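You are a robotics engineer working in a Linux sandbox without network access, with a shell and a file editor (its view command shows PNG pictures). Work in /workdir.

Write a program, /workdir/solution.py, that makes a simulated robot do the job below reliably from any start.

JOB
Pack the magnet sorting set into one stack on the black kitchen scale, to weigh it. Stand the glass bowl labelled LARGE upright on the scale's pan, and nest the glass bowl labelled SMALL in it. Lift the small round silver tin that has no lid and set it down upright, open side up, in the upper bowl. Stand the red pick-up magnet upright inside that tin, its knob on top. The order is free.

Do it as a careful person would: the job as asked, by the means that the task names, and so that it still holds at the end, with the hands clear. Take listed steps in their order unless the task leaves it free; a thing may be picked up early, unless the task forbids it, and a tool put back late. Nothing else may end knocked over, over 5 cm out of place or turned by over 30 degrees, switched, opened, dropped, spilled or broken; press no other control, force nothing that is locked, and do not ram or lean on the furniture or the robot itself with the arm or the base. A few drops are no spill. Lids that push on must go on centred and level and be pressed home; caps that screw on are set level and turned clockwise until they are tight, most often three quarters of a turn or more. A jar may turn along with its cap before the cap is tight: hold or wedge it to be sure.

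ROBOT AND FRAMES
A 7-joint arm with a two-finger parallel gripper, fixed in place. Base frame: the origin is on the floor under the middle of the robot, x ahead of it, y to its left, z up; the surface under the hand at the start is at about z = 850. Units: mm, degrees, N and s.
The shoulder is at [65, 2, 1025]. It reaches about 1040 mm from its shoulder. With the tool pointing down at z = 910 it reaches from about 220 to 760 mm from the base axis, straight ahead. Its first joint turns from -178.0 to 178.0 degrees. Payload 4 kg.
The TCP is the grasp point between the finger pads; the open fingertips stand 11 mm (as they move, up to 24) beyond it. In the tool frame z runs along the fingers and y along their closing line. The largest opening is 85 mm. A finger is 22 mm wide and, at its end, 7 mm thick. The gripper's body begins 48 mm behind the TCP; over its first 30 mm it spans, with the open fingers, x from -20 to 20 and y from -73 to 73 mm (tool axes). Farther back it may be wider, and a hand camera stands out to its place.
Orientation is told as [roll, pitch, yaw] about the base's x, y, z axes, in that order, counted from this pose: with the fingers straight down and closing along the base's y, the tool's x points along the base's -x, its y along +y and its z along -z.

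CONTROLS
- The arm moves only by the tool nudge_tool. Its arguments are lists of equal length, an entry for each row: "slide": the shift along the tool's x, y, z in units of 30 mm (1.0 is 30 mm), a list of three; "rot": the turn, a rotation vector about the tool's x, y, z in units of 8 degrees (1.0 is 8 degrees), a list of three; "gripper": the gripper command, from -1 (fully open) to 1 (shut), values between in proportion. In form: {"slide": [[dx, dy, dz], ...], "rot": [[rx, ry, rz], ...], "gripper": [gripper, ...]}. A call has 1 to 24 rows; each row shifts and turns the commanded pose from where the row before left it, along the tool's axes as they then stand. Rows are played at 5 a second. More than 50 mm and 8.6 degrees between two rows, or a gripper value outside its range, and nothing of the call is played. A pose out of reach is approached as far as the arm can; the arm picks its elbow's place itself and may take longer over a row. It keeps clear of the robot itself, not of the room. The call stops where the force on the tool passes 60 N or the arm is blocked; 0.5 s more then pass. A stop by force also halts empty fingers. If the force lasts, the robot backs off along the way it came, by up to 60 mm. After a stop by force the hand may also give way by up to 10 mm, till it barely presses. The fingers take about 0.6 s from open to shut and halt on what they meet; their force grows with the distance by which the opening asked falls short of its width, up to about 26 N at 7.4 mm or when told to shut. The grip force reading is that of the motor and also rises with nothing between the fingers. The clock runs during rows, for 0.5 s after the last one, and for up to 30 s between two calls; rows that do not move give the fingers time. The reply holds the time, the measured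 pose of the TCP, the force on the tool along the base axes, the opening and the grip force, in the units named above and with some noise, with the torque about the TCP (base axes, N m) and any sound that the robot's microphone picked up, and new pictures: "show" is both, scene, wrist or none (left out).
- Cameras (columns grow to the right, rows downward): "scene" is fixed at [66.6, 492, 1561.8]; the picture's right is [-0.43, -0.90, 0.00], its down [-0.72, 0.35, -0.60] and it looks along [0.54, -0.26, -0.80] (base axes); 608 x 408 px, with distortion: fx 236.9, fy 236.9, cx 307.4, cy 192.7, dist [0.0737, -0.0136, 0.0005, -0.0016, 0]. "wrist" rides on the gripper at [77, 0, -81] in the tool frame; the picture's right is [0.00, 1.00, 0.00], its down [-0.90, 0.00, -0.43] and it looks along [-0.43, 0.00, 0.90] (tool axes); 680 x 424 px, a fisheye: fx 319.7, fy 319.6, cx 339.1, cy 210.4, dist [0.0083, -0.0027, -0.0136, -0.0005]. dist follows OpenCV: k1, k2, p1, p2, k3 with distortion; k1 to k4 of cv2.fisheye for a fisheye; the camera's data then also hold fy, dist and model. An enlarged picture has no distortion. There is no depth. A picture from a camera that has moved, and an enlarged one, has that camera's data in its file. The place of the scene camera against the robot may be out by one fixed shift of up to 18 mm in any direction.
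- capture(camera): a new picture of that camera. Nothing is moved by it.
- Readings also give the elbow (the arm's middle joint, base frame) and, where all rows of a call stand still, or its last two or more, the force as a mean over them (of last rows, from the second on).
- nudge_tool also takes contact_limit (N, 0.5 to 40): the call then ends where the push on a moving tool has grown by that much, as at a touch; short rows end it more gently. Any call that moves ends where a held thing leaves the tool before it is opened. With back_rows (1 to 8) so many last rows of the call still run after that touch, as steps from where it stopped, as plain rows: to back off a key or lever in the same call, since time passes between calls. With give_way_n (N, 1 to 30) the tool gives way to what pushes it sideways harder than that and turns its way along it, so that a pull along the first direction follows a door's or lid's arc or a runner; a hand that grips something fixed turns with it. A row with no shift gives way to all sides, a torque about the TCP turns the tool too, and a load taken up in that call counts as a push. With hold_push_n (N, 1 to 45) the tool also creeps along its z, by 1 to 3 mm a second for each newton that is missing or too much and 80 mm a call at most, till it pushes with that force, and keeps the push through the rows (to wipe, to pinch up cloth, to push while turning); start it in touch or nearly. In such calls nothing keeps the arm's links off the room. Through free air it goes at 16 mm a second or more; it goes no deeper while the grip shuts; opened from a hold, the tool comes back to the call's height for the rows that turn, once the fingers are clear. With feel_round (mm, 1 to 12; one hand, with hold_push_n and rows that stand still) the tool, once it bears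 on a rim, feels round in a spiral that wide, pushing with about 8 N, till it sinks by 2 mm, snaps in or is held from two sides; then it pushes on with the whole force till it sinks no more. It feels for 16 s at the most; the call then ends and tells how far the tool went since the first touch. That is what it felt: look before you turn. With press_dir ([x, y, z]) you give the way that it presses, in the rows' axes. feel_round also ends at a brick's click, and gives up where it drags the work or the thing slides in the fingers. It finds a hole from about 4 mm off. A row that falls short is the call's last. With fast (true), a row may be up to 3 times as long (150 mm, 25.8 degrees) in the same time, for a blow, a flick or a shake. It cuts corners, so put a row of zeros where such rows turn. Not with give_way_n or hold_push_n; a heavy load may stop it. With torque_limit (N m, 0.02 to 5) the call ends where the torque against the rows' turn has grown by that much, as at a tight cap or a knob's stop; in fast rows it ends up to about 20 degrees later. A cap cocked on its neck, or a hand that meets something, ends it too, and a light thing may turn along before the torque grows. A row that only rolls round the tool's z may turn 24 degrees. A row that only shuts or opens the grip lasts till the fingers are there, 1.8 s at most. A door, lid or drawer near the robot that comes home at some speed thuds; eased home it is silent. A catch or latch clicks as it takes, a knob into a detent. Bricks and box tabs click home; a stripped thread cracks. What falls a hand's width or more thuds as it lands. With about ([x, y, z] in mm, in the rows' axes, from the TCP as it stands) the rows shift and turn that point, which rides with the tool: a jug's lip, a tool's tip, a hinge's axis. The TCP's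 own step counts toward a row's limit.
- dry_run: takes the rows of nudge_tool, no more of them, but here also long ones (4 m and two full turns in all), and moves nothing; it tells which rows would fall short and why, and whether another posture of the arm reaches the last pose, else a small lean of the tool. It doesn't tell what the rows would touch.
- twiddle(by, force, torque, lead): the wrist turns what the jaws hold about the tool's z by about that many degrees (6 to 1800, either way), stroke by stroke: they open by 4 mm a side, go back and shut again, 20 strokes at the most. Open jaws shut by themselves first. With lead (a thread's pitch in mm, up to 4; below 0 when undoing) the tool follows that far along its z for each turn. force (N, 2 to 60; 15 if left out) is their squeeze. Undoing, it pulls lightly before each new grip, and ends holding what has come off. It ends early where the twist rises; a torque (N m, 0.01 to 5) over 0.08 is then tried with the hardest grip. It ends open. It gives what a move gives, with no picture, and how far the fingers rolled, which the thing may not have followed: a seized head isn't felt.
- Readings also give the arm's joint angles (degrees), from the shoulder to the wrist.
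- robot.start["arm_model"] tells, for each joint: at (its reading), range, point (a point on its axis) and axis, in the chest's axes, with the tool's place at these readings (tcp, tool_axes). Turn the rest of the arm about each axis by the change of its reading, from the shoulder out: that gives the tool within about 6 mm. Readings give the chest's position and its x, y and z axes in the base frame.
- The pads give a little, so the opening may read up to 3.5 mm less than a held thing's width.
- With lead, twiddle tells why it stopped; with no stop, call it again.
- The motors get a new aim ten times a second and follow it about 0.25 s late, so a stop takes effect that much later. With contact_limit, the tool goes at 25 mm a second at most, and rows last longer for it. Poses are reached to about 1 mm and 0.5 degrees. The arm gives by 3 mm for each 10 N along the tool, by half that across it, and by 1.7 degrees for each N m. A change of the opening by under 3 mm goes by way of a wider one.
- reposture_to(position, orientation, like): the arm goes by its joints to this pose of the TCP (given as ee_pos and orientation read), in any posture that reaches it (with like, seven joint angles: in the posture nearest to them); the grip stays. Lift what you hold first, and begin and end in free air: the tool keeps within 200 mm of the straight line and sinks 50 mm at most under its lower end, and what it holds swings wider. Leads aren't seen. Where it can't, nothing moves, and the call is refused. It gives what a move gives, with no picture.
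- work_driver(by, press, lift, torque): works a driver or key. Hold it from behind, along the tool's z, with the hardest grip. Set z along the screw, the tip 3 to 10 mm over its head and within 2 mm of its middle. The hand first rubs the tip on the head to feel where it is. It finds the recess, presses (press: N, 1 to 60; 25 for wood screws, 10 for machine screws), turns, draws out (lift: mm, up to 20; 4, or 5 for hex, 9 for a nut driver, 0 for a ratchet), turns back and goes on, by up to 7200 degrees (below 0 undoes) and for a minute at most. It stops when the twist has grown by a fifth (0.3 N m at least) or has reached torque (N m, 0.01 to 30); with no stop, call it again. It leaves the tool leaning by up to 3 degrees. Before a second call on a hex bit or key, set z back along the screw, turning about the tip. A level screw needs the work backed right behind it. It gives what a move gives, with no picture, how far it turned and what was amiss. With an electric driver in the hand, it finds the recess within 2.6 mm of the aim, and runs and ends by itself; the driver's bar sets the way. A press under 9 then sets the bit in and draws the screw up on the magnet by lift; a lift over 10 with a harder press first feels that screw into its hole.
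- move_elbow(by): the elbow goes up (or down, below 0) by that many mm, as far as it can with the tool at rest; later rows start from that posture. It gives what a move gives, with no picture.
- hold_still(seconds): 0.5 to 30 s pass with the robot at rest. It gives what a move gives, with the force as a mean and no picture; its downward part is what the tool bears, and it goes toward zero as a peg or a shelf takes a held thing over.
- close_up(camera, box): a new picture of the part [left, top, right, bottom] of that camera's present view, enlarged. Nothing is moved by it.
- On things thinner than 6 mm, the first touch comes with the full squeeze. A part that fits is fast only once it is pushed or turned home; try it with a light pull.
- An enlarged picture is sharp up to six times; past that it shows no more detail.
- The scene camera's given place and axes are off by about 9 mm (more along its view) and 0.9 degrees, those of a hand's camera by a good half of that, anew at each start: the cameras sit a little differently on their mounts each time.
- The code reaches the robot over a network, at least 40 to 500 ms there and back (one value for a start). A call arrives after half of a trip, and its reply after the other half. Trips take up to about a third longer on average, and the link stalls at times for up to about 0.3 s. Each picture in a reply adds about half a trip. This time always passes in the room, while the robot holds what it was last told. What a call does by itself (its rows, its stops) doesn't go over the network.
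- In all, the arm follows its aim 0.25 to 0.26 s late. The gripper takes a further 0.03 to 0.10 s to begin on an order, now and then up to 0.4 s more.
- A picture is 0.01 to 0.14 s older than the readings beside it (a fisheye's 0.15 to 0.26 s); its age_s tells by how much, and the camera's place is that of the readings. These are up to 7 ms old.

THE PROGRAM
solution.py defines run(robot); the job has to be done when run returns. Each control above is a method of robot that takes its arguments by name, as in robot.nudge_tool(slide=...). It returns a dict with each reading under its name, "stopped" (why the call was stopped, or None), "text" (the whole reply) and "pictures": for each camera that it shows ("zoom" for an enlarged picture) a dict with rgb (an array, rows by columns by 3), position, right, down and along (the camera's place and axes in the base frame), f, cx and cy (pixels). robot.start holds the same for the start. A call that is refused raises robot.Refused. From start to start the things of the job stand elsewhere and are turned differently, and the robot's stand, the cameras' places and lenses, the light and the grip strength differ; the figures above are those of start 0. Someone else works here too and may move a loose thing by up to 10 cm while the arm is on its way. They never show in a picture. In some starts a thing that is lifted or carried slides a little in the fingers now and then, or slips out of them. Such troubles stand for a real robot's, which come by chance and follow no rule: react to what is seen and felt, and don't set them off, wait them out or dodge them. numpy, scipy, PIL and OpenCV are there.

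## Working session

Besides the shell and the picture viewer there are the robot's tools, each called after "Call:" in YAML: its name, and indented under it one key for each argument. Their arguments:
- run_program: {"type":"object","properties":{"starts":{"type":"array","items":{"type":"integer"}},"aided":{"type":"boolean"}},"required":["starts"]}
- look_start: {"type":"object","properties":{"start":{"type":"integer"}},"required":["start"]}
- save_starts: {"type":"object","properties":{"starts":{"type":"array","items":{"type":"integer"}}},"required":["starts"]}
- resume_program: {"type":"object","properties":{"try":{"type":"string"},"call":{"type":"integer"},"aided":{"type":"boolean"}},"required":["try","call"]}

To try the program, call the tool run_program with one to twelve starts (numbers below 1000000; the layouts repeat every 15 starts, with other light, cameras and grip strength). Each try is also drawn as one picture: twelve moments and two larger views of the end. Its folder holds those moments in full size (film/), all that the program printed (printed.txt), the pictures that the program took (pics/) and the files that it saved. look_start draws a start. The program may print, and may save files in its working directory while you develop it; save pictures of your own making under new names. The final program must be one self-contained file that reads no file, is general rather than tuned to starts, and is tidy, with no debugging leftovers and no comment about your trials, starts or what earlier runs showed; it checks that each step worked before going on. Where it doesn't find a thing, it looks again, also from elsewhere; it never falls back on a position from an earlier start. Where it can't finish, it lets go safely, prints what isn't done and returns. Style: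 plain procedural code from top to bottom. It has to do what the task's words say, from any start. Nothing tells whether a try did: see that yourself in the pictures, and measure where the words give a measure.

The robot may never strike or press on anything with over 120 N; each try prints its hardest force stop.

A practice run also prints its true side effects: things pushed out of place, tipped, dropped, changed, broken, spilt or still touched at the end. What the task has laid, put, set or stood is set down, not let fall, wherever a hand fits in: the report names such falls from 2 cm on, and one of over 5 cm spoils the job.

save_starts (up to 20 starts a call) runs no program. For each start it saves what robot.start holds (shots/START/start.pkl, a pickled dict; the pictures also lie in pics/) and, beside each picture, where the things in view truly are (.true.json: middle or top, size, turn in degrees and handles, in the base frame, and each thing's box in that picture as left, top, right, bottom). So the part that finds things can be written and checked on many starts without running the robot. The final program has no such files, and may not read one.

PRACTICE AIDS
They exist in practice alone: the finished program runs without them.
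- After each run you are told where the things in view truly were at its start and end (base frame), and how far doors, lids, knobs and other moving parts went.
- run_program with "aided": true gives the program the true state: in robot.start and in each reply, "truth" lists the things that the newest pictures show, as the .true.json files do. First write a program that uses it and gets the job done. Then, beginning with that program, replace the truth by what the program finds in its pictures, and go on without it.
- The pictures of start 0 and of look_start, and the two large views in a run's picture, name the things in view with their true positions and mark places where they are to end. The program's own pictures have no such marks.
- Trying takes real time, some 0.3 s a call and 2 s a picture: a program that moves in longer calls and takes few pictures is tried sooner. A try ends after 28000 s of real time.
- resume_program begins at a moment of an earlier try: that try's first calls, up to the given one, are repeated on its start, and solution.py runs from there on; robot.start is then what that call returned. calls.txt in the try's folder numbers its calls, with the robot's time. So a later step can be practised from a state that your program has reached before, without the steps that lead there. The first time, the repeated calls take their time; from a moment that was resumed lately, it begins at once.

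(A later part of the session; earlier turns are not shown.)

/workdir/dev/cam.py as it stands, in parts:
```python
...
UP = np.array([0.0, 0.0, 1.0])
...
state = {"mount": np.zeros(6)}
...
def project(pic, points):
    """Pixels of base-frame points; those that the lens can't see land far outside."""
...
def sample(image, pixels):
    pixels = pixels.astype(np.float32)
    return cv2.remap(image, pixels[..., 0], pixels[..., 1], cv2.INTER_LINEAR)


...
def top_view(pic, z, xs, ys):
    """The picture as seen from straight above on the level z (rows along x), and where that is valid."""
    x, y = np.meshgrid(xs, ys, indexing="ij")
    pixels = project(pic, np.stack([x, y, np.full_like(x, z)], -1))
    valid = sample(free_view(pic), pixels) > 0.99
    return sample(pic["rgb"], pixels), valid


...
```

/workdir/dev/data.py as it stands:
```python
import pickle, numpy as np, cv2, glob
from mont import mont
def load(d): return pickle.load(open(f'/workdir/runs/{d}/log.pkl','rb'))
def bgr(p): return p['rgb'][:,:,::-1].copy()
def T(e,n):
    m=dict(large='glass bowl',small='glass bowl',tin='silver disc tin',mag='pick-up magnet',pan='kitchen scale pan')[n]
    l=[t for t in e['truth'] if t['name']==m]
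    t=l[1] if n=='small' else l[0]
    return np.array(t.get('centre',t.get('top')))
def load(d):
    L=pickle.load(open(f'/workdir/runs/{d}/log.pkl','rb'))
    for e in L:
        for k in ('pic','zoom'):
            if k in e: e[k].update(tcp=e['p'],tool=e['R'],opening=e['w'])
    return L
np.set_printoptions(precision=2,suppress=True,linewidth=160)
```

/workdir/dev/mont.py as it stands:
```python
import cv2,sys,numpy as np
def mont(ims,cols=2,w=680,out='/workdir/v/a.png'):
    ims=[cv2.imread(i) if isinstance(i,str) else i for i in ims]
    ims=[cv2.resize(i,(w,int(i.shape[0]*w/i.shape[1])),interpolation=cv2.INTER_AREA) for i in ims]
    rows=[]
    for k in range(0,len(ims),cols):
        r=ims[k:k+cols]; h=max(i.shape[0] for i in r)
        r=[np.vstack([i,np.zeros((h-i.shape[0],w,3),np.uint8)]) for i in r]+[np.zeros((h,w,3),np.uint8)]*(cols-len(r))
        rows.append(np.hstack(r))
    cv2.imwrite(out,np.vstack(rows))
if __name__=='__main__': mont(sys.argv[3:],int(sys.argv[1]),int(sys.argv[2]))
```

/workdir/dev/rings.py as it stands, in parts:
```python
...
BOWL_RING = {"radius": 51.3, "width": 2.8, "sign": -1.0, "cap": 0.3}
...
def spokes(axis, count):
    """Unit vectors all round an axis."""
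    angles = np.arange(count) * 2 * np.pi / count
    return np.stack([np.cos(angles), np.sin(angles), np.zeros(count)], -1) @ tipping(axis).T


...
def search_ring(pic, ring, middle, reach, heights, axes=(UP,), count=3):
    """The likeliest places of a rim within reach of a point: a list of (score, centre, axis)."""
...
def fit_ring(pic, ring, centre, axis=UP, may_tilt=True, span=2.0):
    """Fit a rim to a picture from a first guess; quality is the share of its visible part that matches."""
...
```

View /workdir/v/a.png

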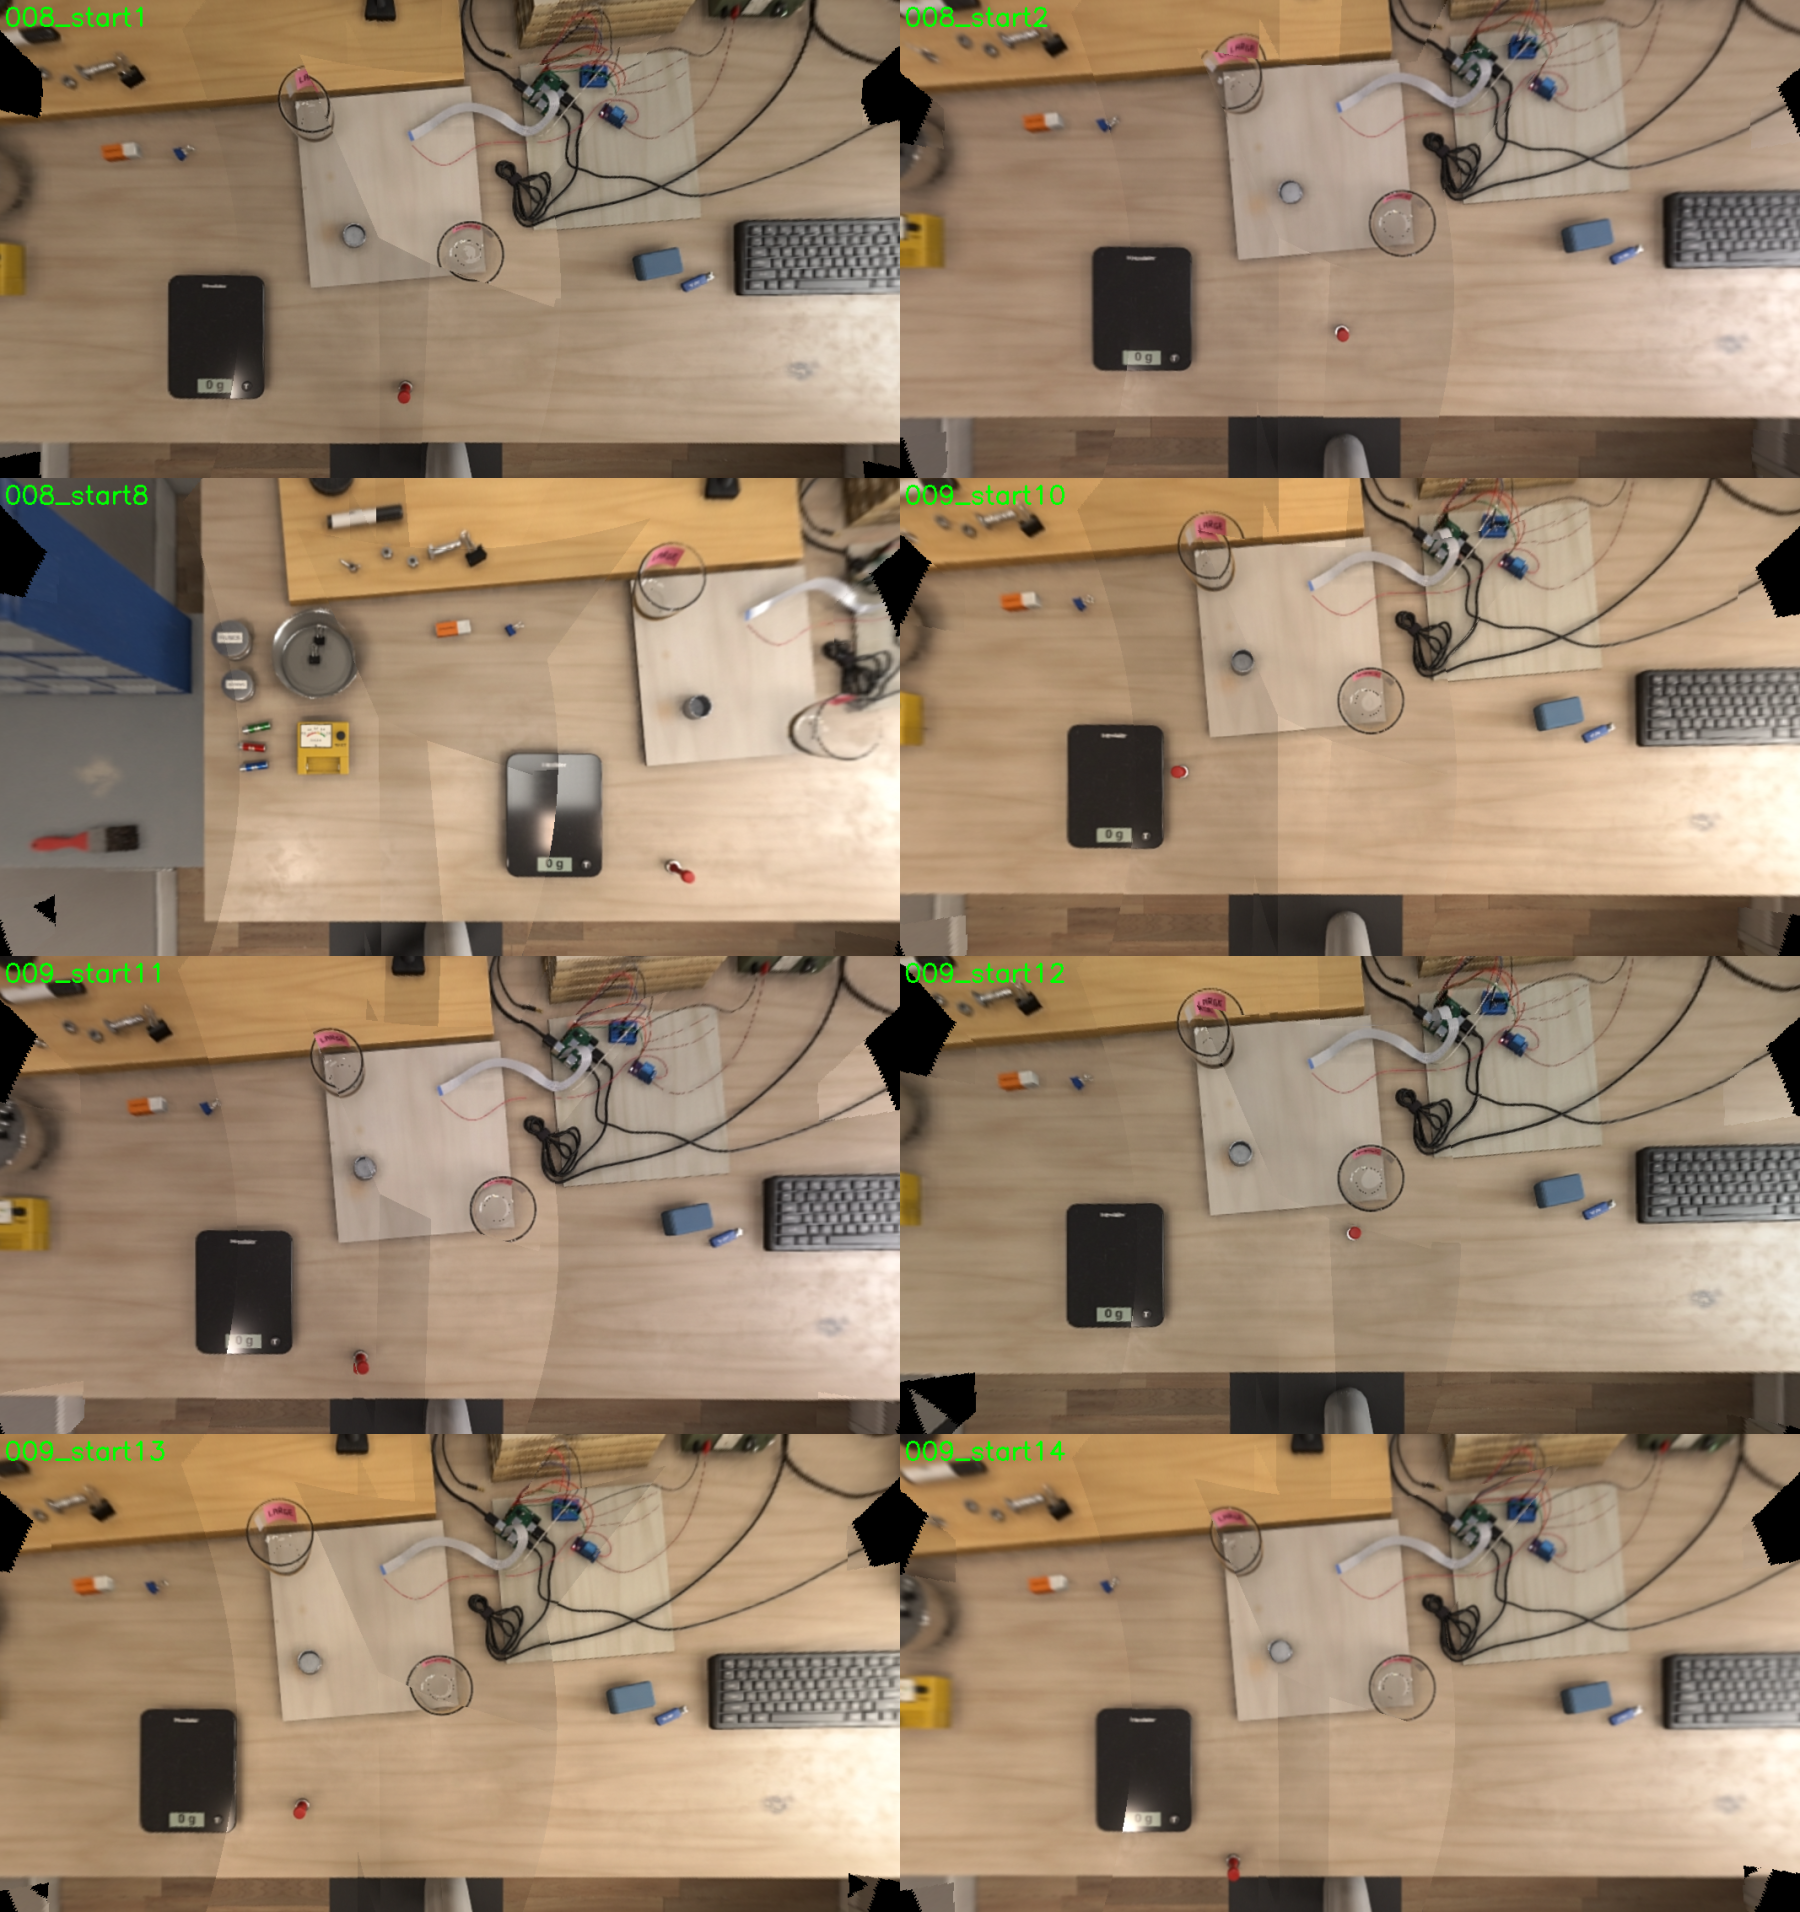

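View /workdir/v/b.png

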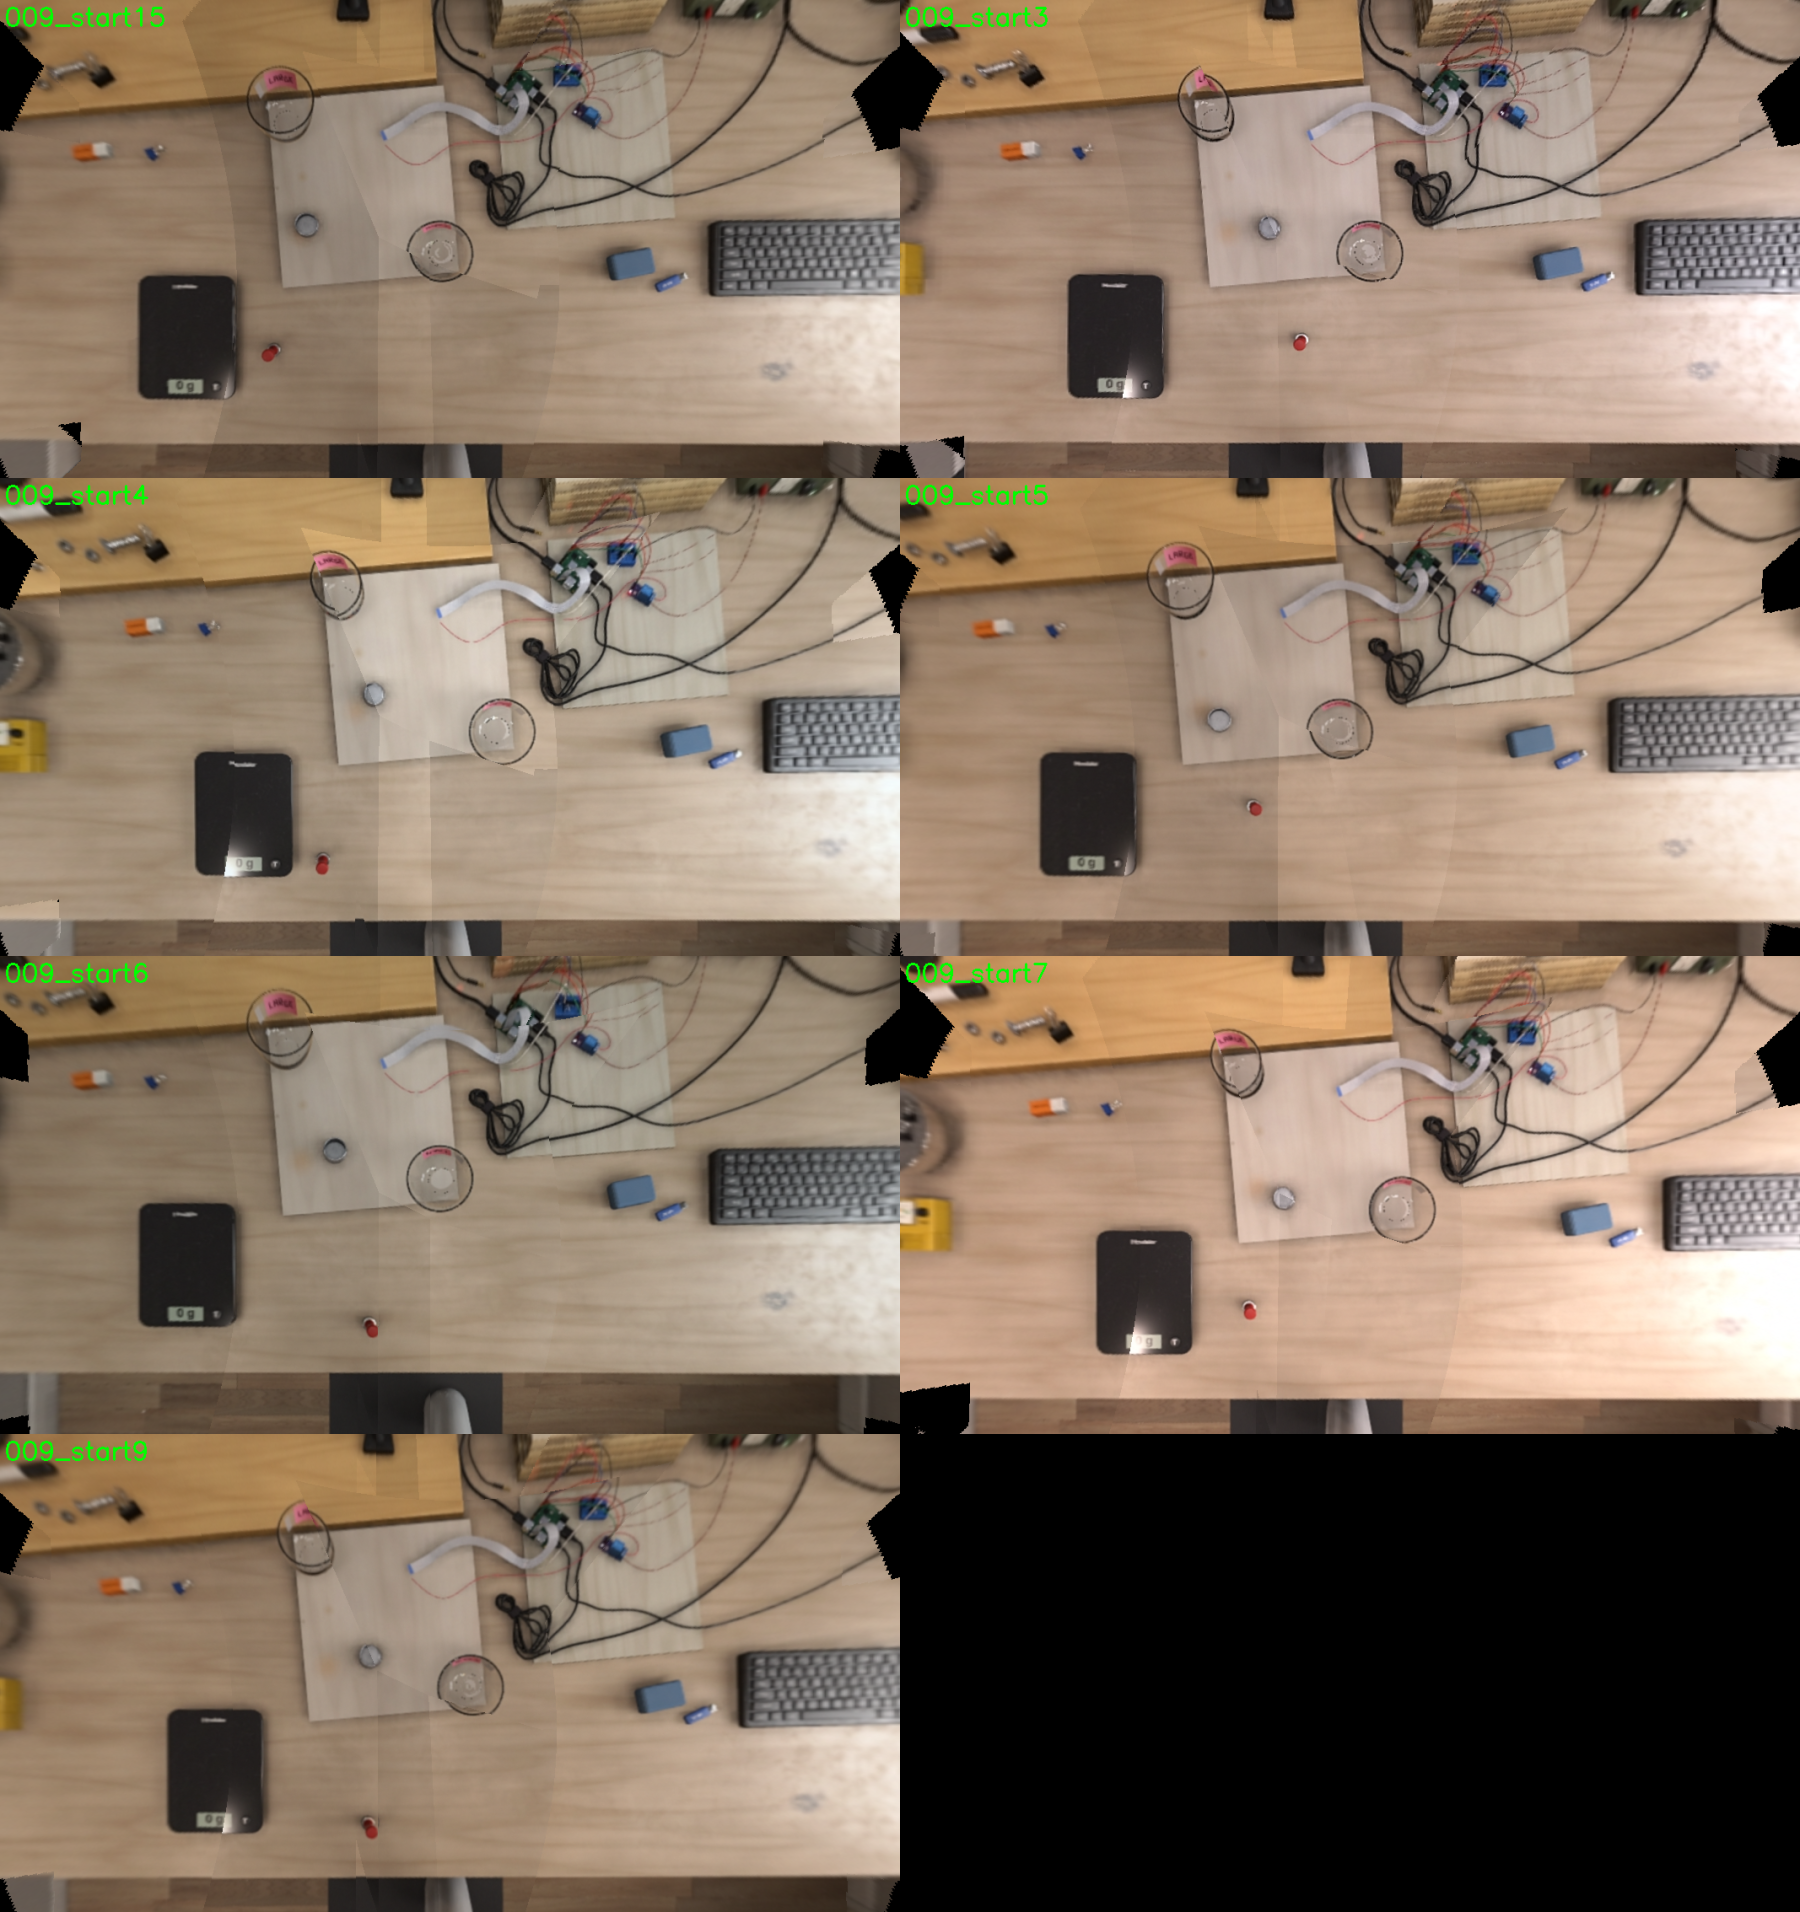

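```bash
cd /workdir/dev; cat > t7.py <<'E'
from data import *
ims=[]
for d in ['009_start3','009_start6','008_start8','009_start7']:
    L=load(d)
    for tag in ['look_large','look_small','low_small','low_tin','look_mag','low_mag']:
        e=[e for e in L if e['tag']==tag][-1]
        ims.append(cv2.resize(bgr(e['zoom']),(330,330),interpolation=cv2.INTER_AREA))
mont(ims,6,330)
E
time python3 t7.py
```

```text
real	0m0.560s
user	0m0.511s
sys	0m0.176s
```

View /workdir/v/a.png

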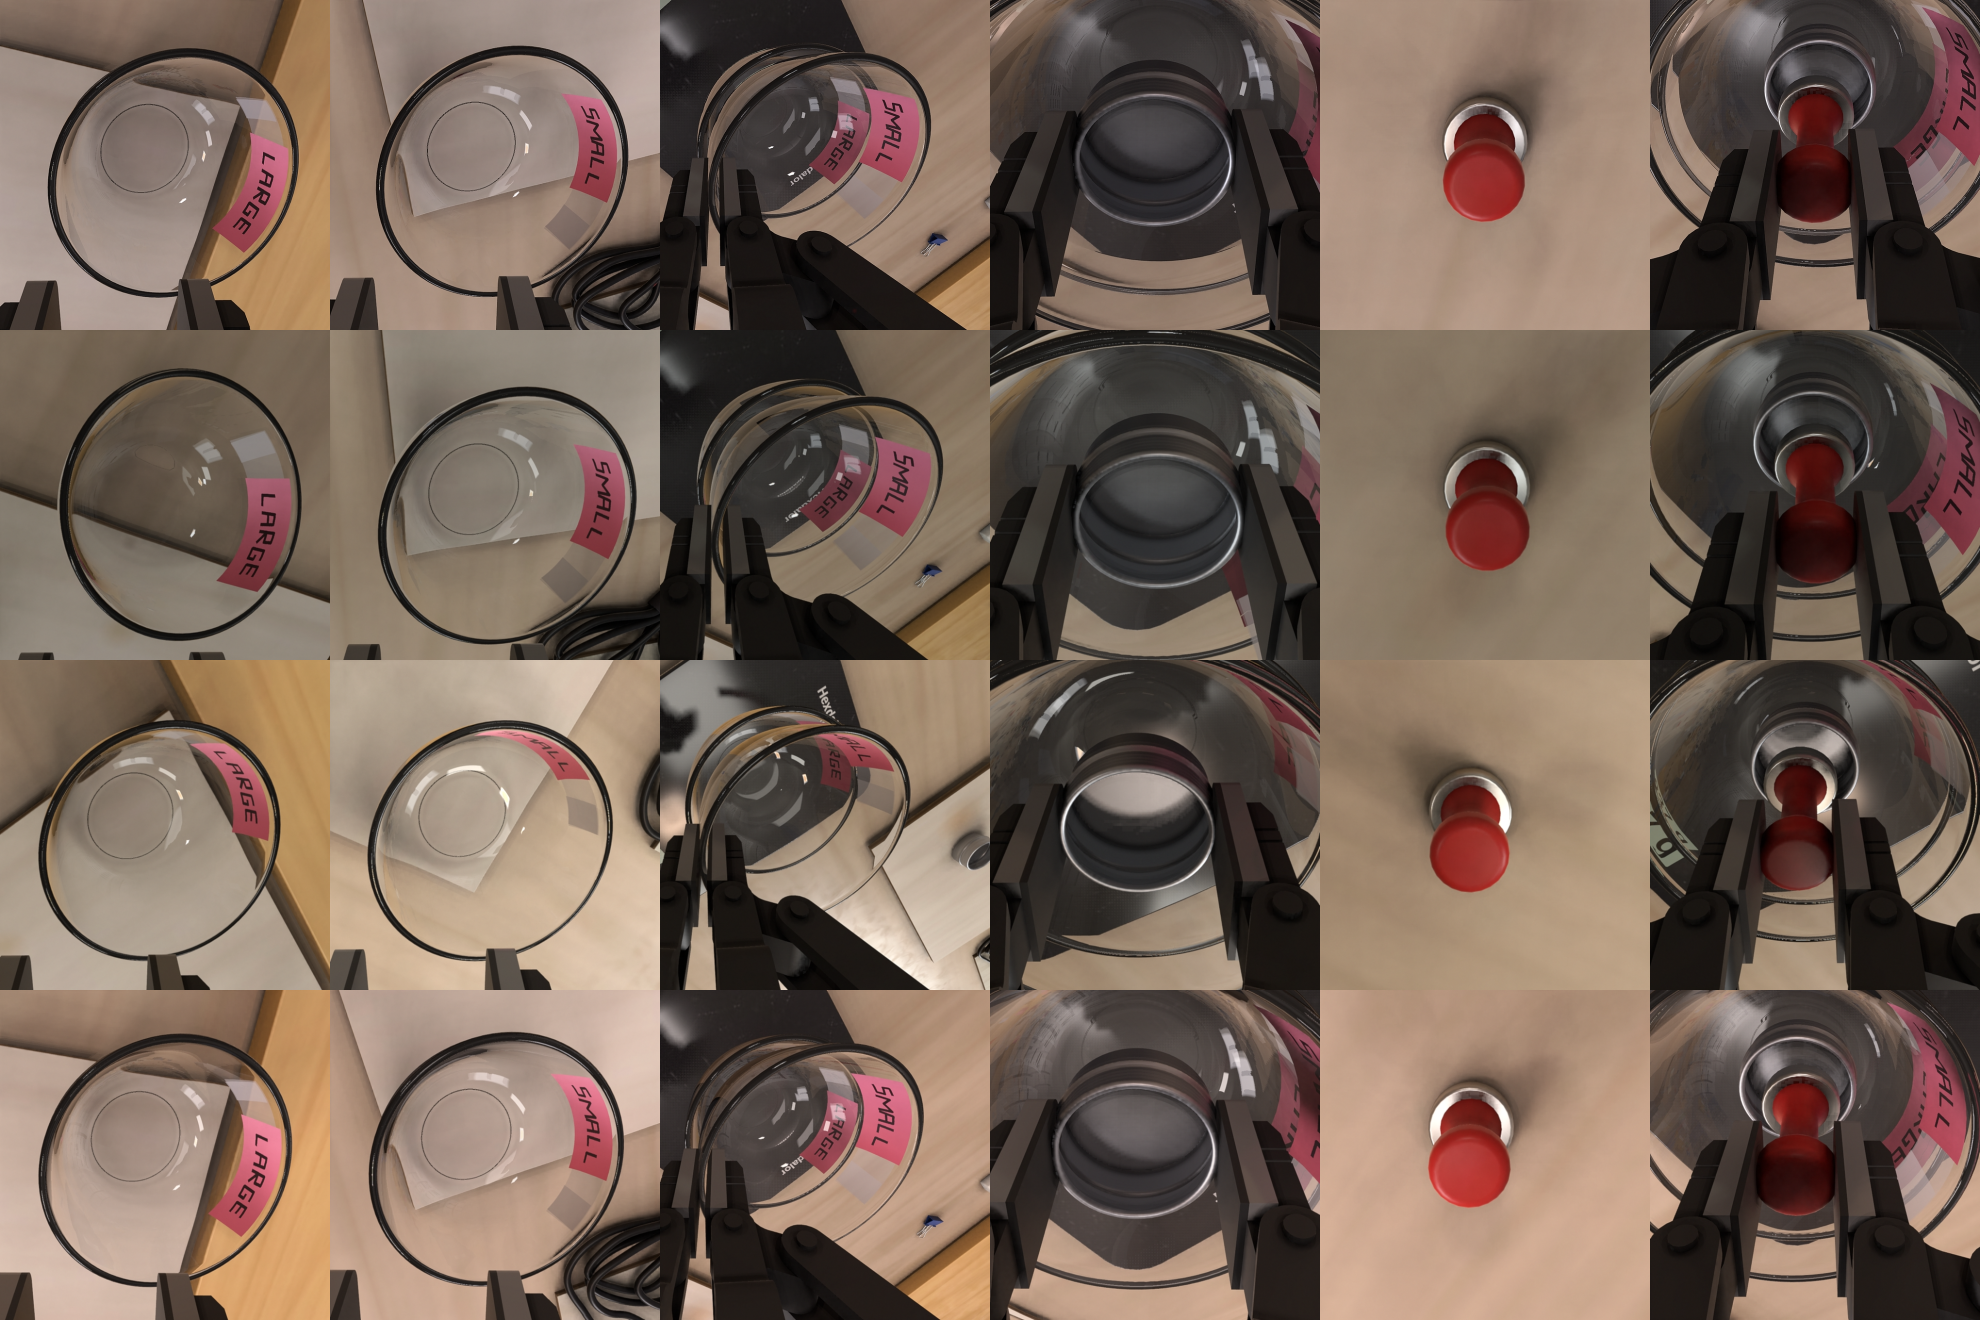

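```bash
cd /workdir/dev; cat > t8.py <<'E'
from data import *
from rings import *
M=pickle.load(open('mounts.pkl','rb')); ims=[]
for d in ['009_start3','009_start6','008_start8','009_start7','009_start12']:
    L=load(d); state['mount']=M[d]
    for n in ('large','small'):
        e=[e for e in L if e['tag']=='look_'+n][0]; pic=e['zoom']
        c=search_ring(pic,BOWL_RING,T(e,n)+[10,-15,0],40,[905,917])
        f=fit_ring(pic,BOWL_RING,c[0][1]); print(c[0][:2],c[1][0] if len(c)>1 else 0,f)
        dep=np.arange(2,40,0.25); ang=np.radians(np.arange(60,-60,-0.3))
        r=49.5-0.23*dep
        P=f['centre']+np.stack([r[:,None]*np.cos(ang),r[:,None]*np.sin(ang),-dep[:,None]+0*ang],-1)
        ims.append(sample(bgr(pic),project(pic,P)))
mont(ims,2,800)
E
time python3 t8.py
```

```text
(0.916589081287384, array([732.73, 241.  , 917.  ])) 0.3025657534599304 {'centre': array([731.2 , 241.28, 917.53]), 'axis': array([-0.02,  0.02,  1.  ]), 'quality': 0.9817073170731707, 'seen': 0.9111111111111111}
(0.8518787622451782, array([500.73, -33.  , 917.  ])) 0.29261910915374756 {'centre': array([499.31, -32.94, 917.01]), 'axis': array([-0.02,  0.02,  1.  ]), 'quality': 0.8475609756097561, 'seen': 0.9111111111111111}
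(0.8780054450035095, array([782.73, 289.13, 917.  ])) 0.4227279722690582 {'centre': array([782.51, 289.19, 918.05]), 'axis': array([-0.01,  0.02,  1.  ]), 'quality': 0.9878048780487805, 'seen': 0.9111111111111111}
(0.8716369867324829, array([550.73,  15.13, 917.  ])) 0.53457111120224 {'centre': array([550.03,  15.17, 917.47]), 'axis': array([-0.02,  0.02,  1.  ]), 'quality': 0.8545454545454545, 'seen': 0.9166666666666666}
(0.8912345767021179, array([ 730.87, -362.73,  917.  ])) 0.32657286524772644 {'centre': array([ 730.69, -361.68,  916.9 ]), 'axis': array([-0.02,  0.02,  1.  ]), 'quality': 0.9512195121951219, 'seen': 0.9111111111111111}
(0.8867724537849426, array([ 498.87, -636.73,  917.  ])) 0.2379836142063141 {'centre': array([ 498.25, -635.62,  917.32]), 'axis': array([-0.  ,  0.02,  1.  ]), 'quality': 1.0, 'seen': 0.9111111111111111}
(0.9173523187637329, array([732.73, 189.13, 917.  ])) 0.49474257230758667 {'centre': array([732.62, 189.93, 916.5 ]), 'axis': array([-0.01,  0.02,  1.  ]), 'quality': 1.0, 'seen': 0.9111111111111111}
(0.8582051396369934, array([500.73, -84.87, 917.  ])) 0.3097364008426666 {'centre': array([500.47, -84.77, 916.9 ]), 'axis': array([-0.01,  0.01,  1.  ]), 'quality': 0.8711656441717791, 'seen': 0.9055555555555556}
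(0.8983076810836792, array([782.73, 239.13, 917.  ])) 0.37093931436538696 {'centre': array([782.  , 239.89, 917.68]), 'axis': array([-0.02,  0.03,  1.  ]), 'quality': 0.9693251533742331, 'seen': 0.9055555555555556}
(0.863736093044281, array([550.73, -34.87, 917.  ])) 0.3833267092704773 {'centre': array([550.16, -34.98, 916.99]), 'axis': array([-0.02,  0.03,  1.  ]), 'quality': 0.9447852760736196, 'seen': 0.9055555555555556}
real	0m1.467s
user	0m1.389s
sys	0m0.269s
```

View /workdir/v/a.png

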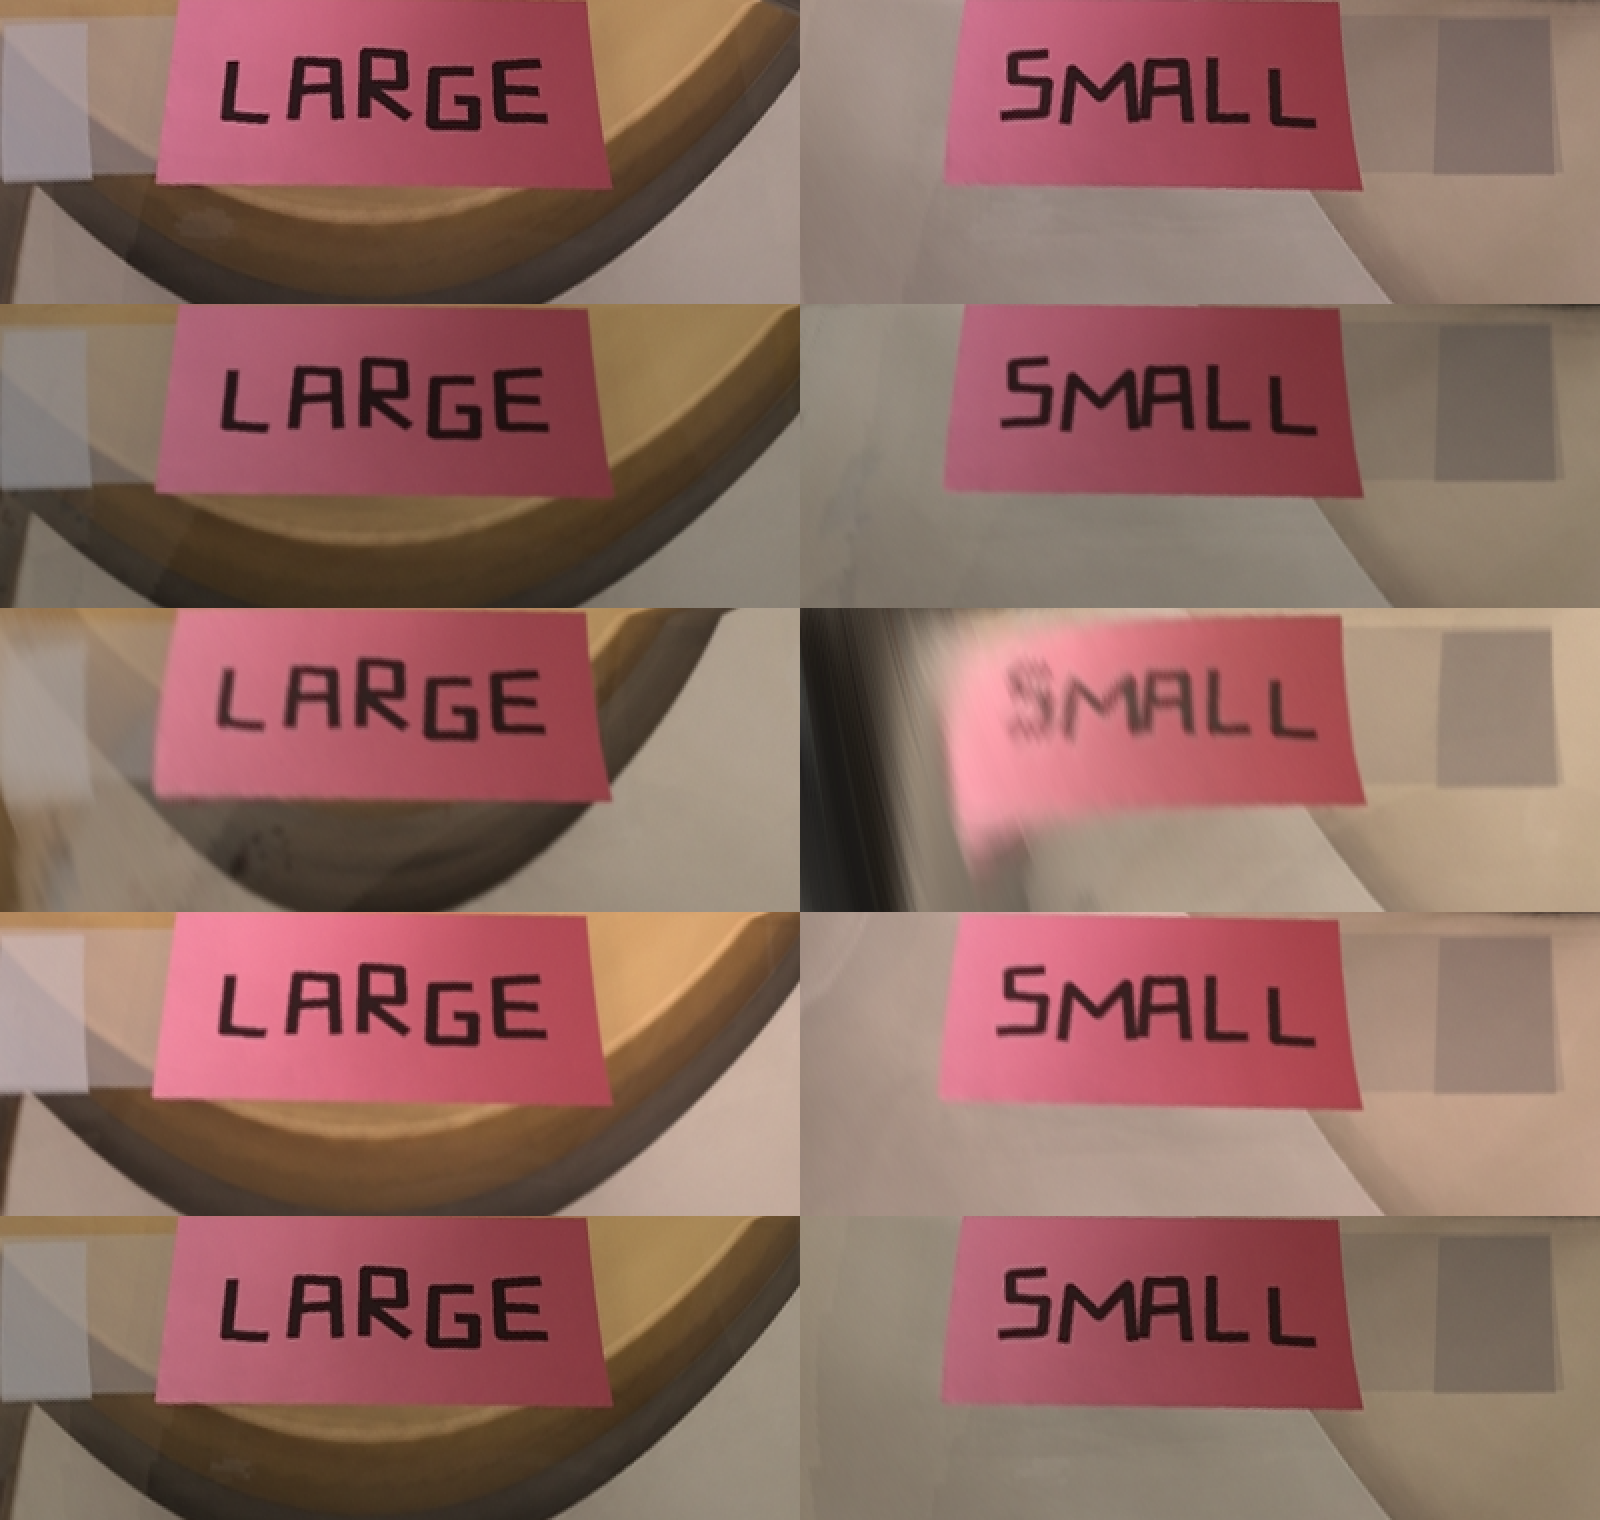

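```bash
cd /workdir/dev; cat > t9.py <<'E'
from data import *
from rings import *
M=pickle.load(open('mounts.pkl','rb'))
# colours
for d in M:
    L=load(d); state['mount']=M[d]
    e=[e for e in L if e['tag']=='look_large'][0]; pic=e['zoom']; c=T(e,'large')+[0,0,27]
    P=c+np.array([[[48*np.cos(a),48*np.sin(a),-5] for a in np.radians([-25,0,25])]])
    pk=sample(cv2.blur(pic['rgb'],(5,5)),project(pic,P))[0]
    e=[e for e in L if e['tag']=='look_mag'][0]; pic=e['zoom']; c=T(e,'mag')+[0,0,22]
    rd=sample(cv2.blur(pic['rgb'],(5,5)),project(pic,c[None,None]))[0]
    pic=L[1]['pic']; rgb,v=top_view(pic,850,np.arange(200,700,5.),np.arange(-300,500,5.))
    wood=np.median(rgb[v],0); tin=np.median(sample(pic['rgb'],project(pic,T(L[1],'tin')+8*spokes(UP,12)[None]))[0],0)
    print(d.ljust(12),*pk,rd[0],wood,tin)
ims=[]
for d in ['009_start3','009_start6','008_start8']:
    L=load(d); state['mount']=M[d]
    for tag in ['hover_mag','held_mag','after_mag','hover_tin','after_tin']:
        e=[e for e in L if e['tag']==tag][-1]
        ims.append(cv2.resize(bgr(e['zoom']),(400,400),interpolation=cv2.INTER_AREA))
mont(ims,5,400)
E
time python3 t9.py
```

```text
008_start1   [139  59  65] [166  79  90] [193 105 121] [126  35  32] [143. 122.  99.] [100.   98.   95.5]
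008_start2   [156  67  76] [189  91 107] [216 117 139] [150  44  41] [167. 140. 118.] [120.5 117.  118.5]
008_start8   [151  66  73] [184  92 104] [212 125 137] [153  47  40] [175. 148. 119.] [0. 0. 0.]
009_start10  [149  61  66] [174  82  90] [207 112 125] [153  51  46] [198. 166. 134.] [120. 114. 109.]
009_start11  [157  66  76] [185  88 103] [220 119 141] [157  53  51] [155. 130. 109.] [103.   99.5 101.5]
009_start12  [136  59  66] [160  78  89] [189 104 121] [137  44  38] [164. 143. 118.] [103.  102.5 100.5]
009_start13  [175  74  77] [208 100 107] [237 129 142] [151  49  42] [183. 154. 122.] [112.  106.   98.5]
009_start14  [157  66  72] [187  89 100] [218 118 134] [169  61  55] [170. 144. 115.] [128. 124. 120.]
009_start15  [129  54  62] [154  74  86] [178  96 114] [118  39  37] [153. 131. 110.] [87.5 85.5 86.5]
009_start3   [148  62  74] [174  82 100] [206 110 136] [155  45  43] [174. 148. 129.] [132. 128. 135.]Traceback (most recent call last):
  File "/workdir/dev/t9.py", line 10, in <module>
    e=[e for e in L if e['tag']=='look_mag'][0]; pic=e['zoom']; c=T(e,'mag')+[0,0,22]
      ~~~~~~~~~~~~~~~~~~~~~~~~~~~~~~~~~~~~~~^^^
IndexError: list index out of range

real	0m0.776s
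user	0m0.671s
sys	0m0.270s
```

View /workdir/v/a.png

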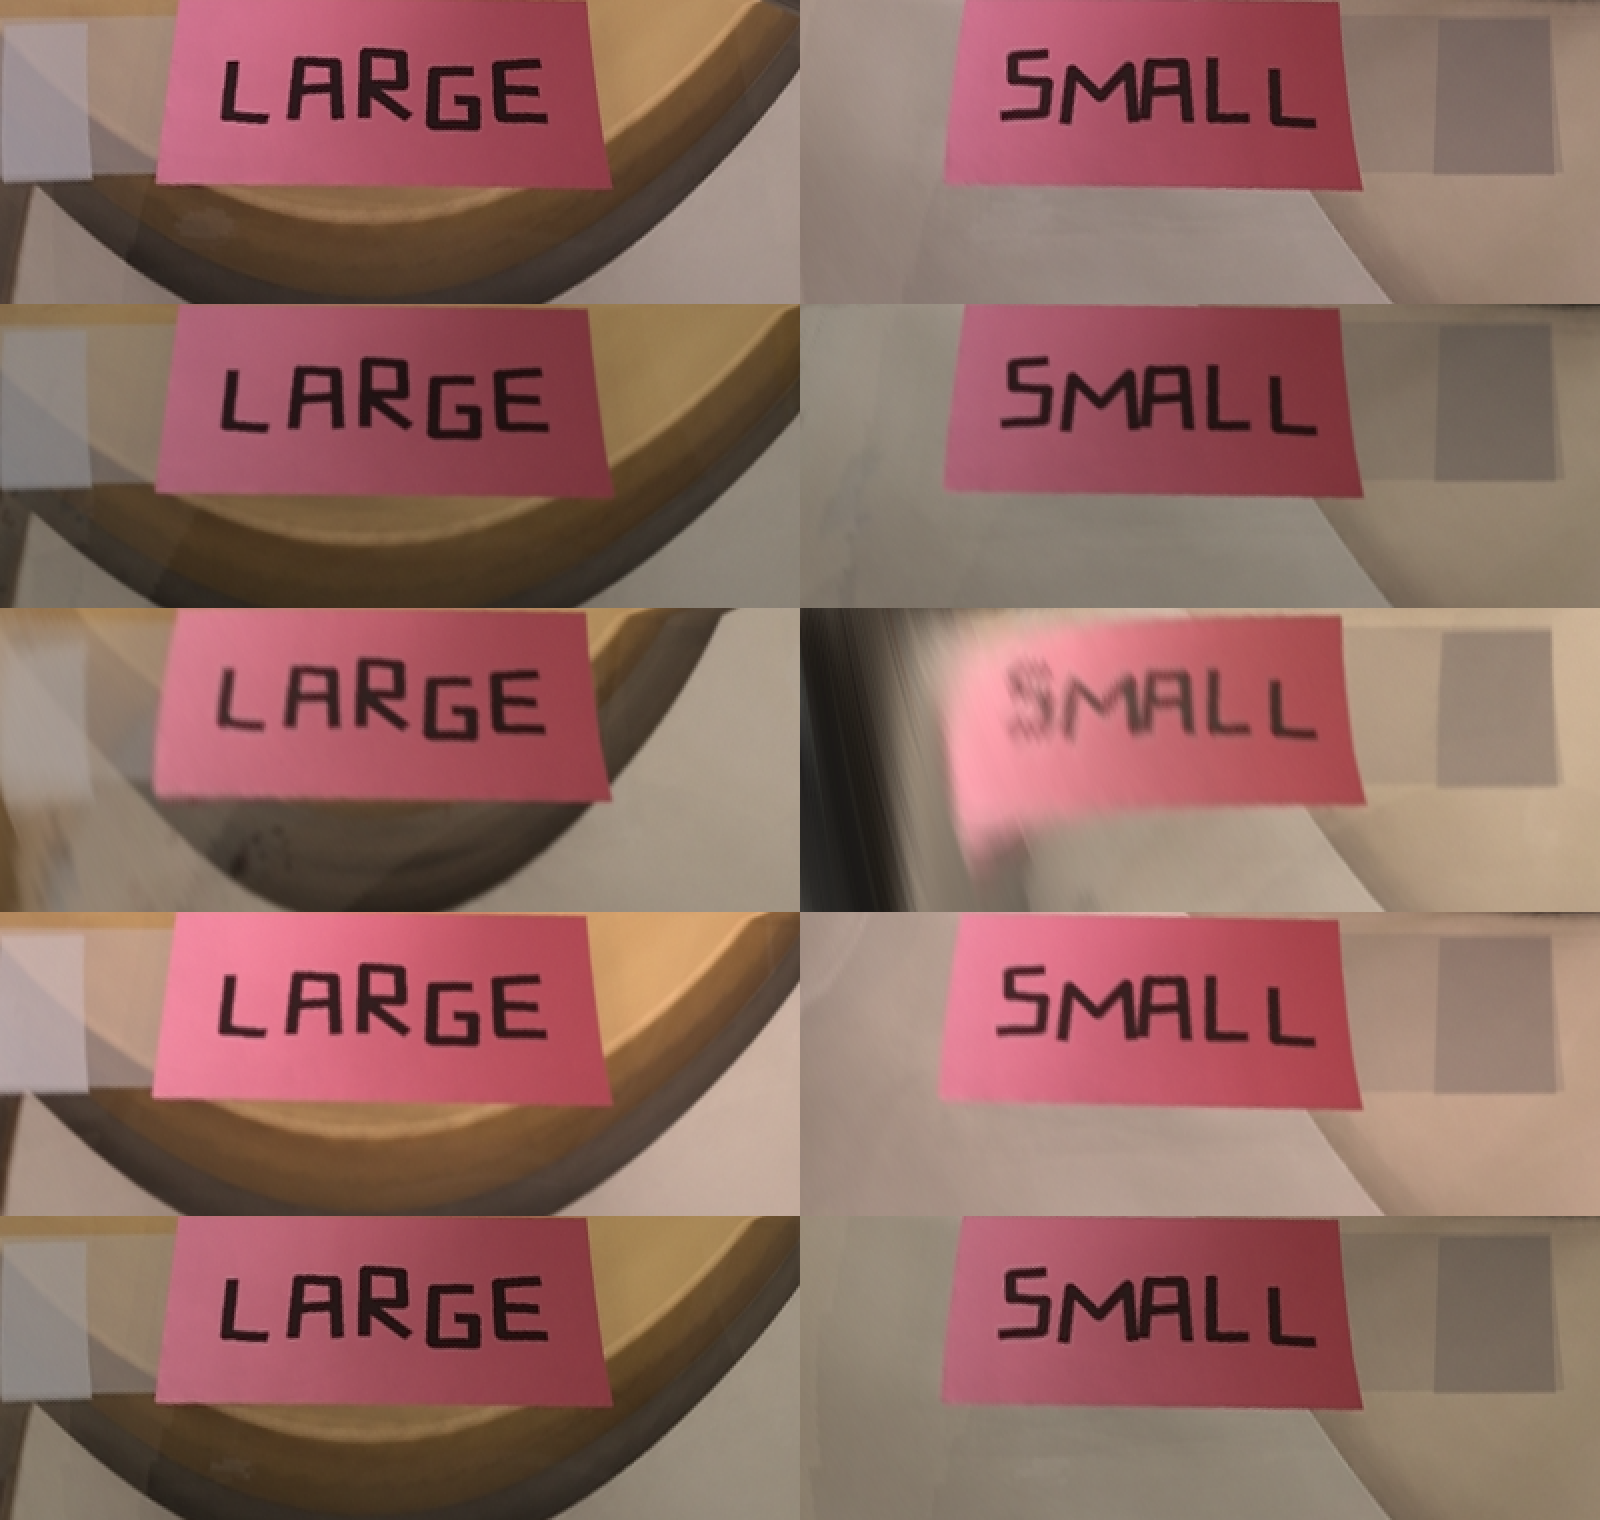

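```bash
cd /workdir/dev; sed -i "s/^for d in M:/for d in []:/" t9.py; python3 t9.py
```

```text
(no output)
```

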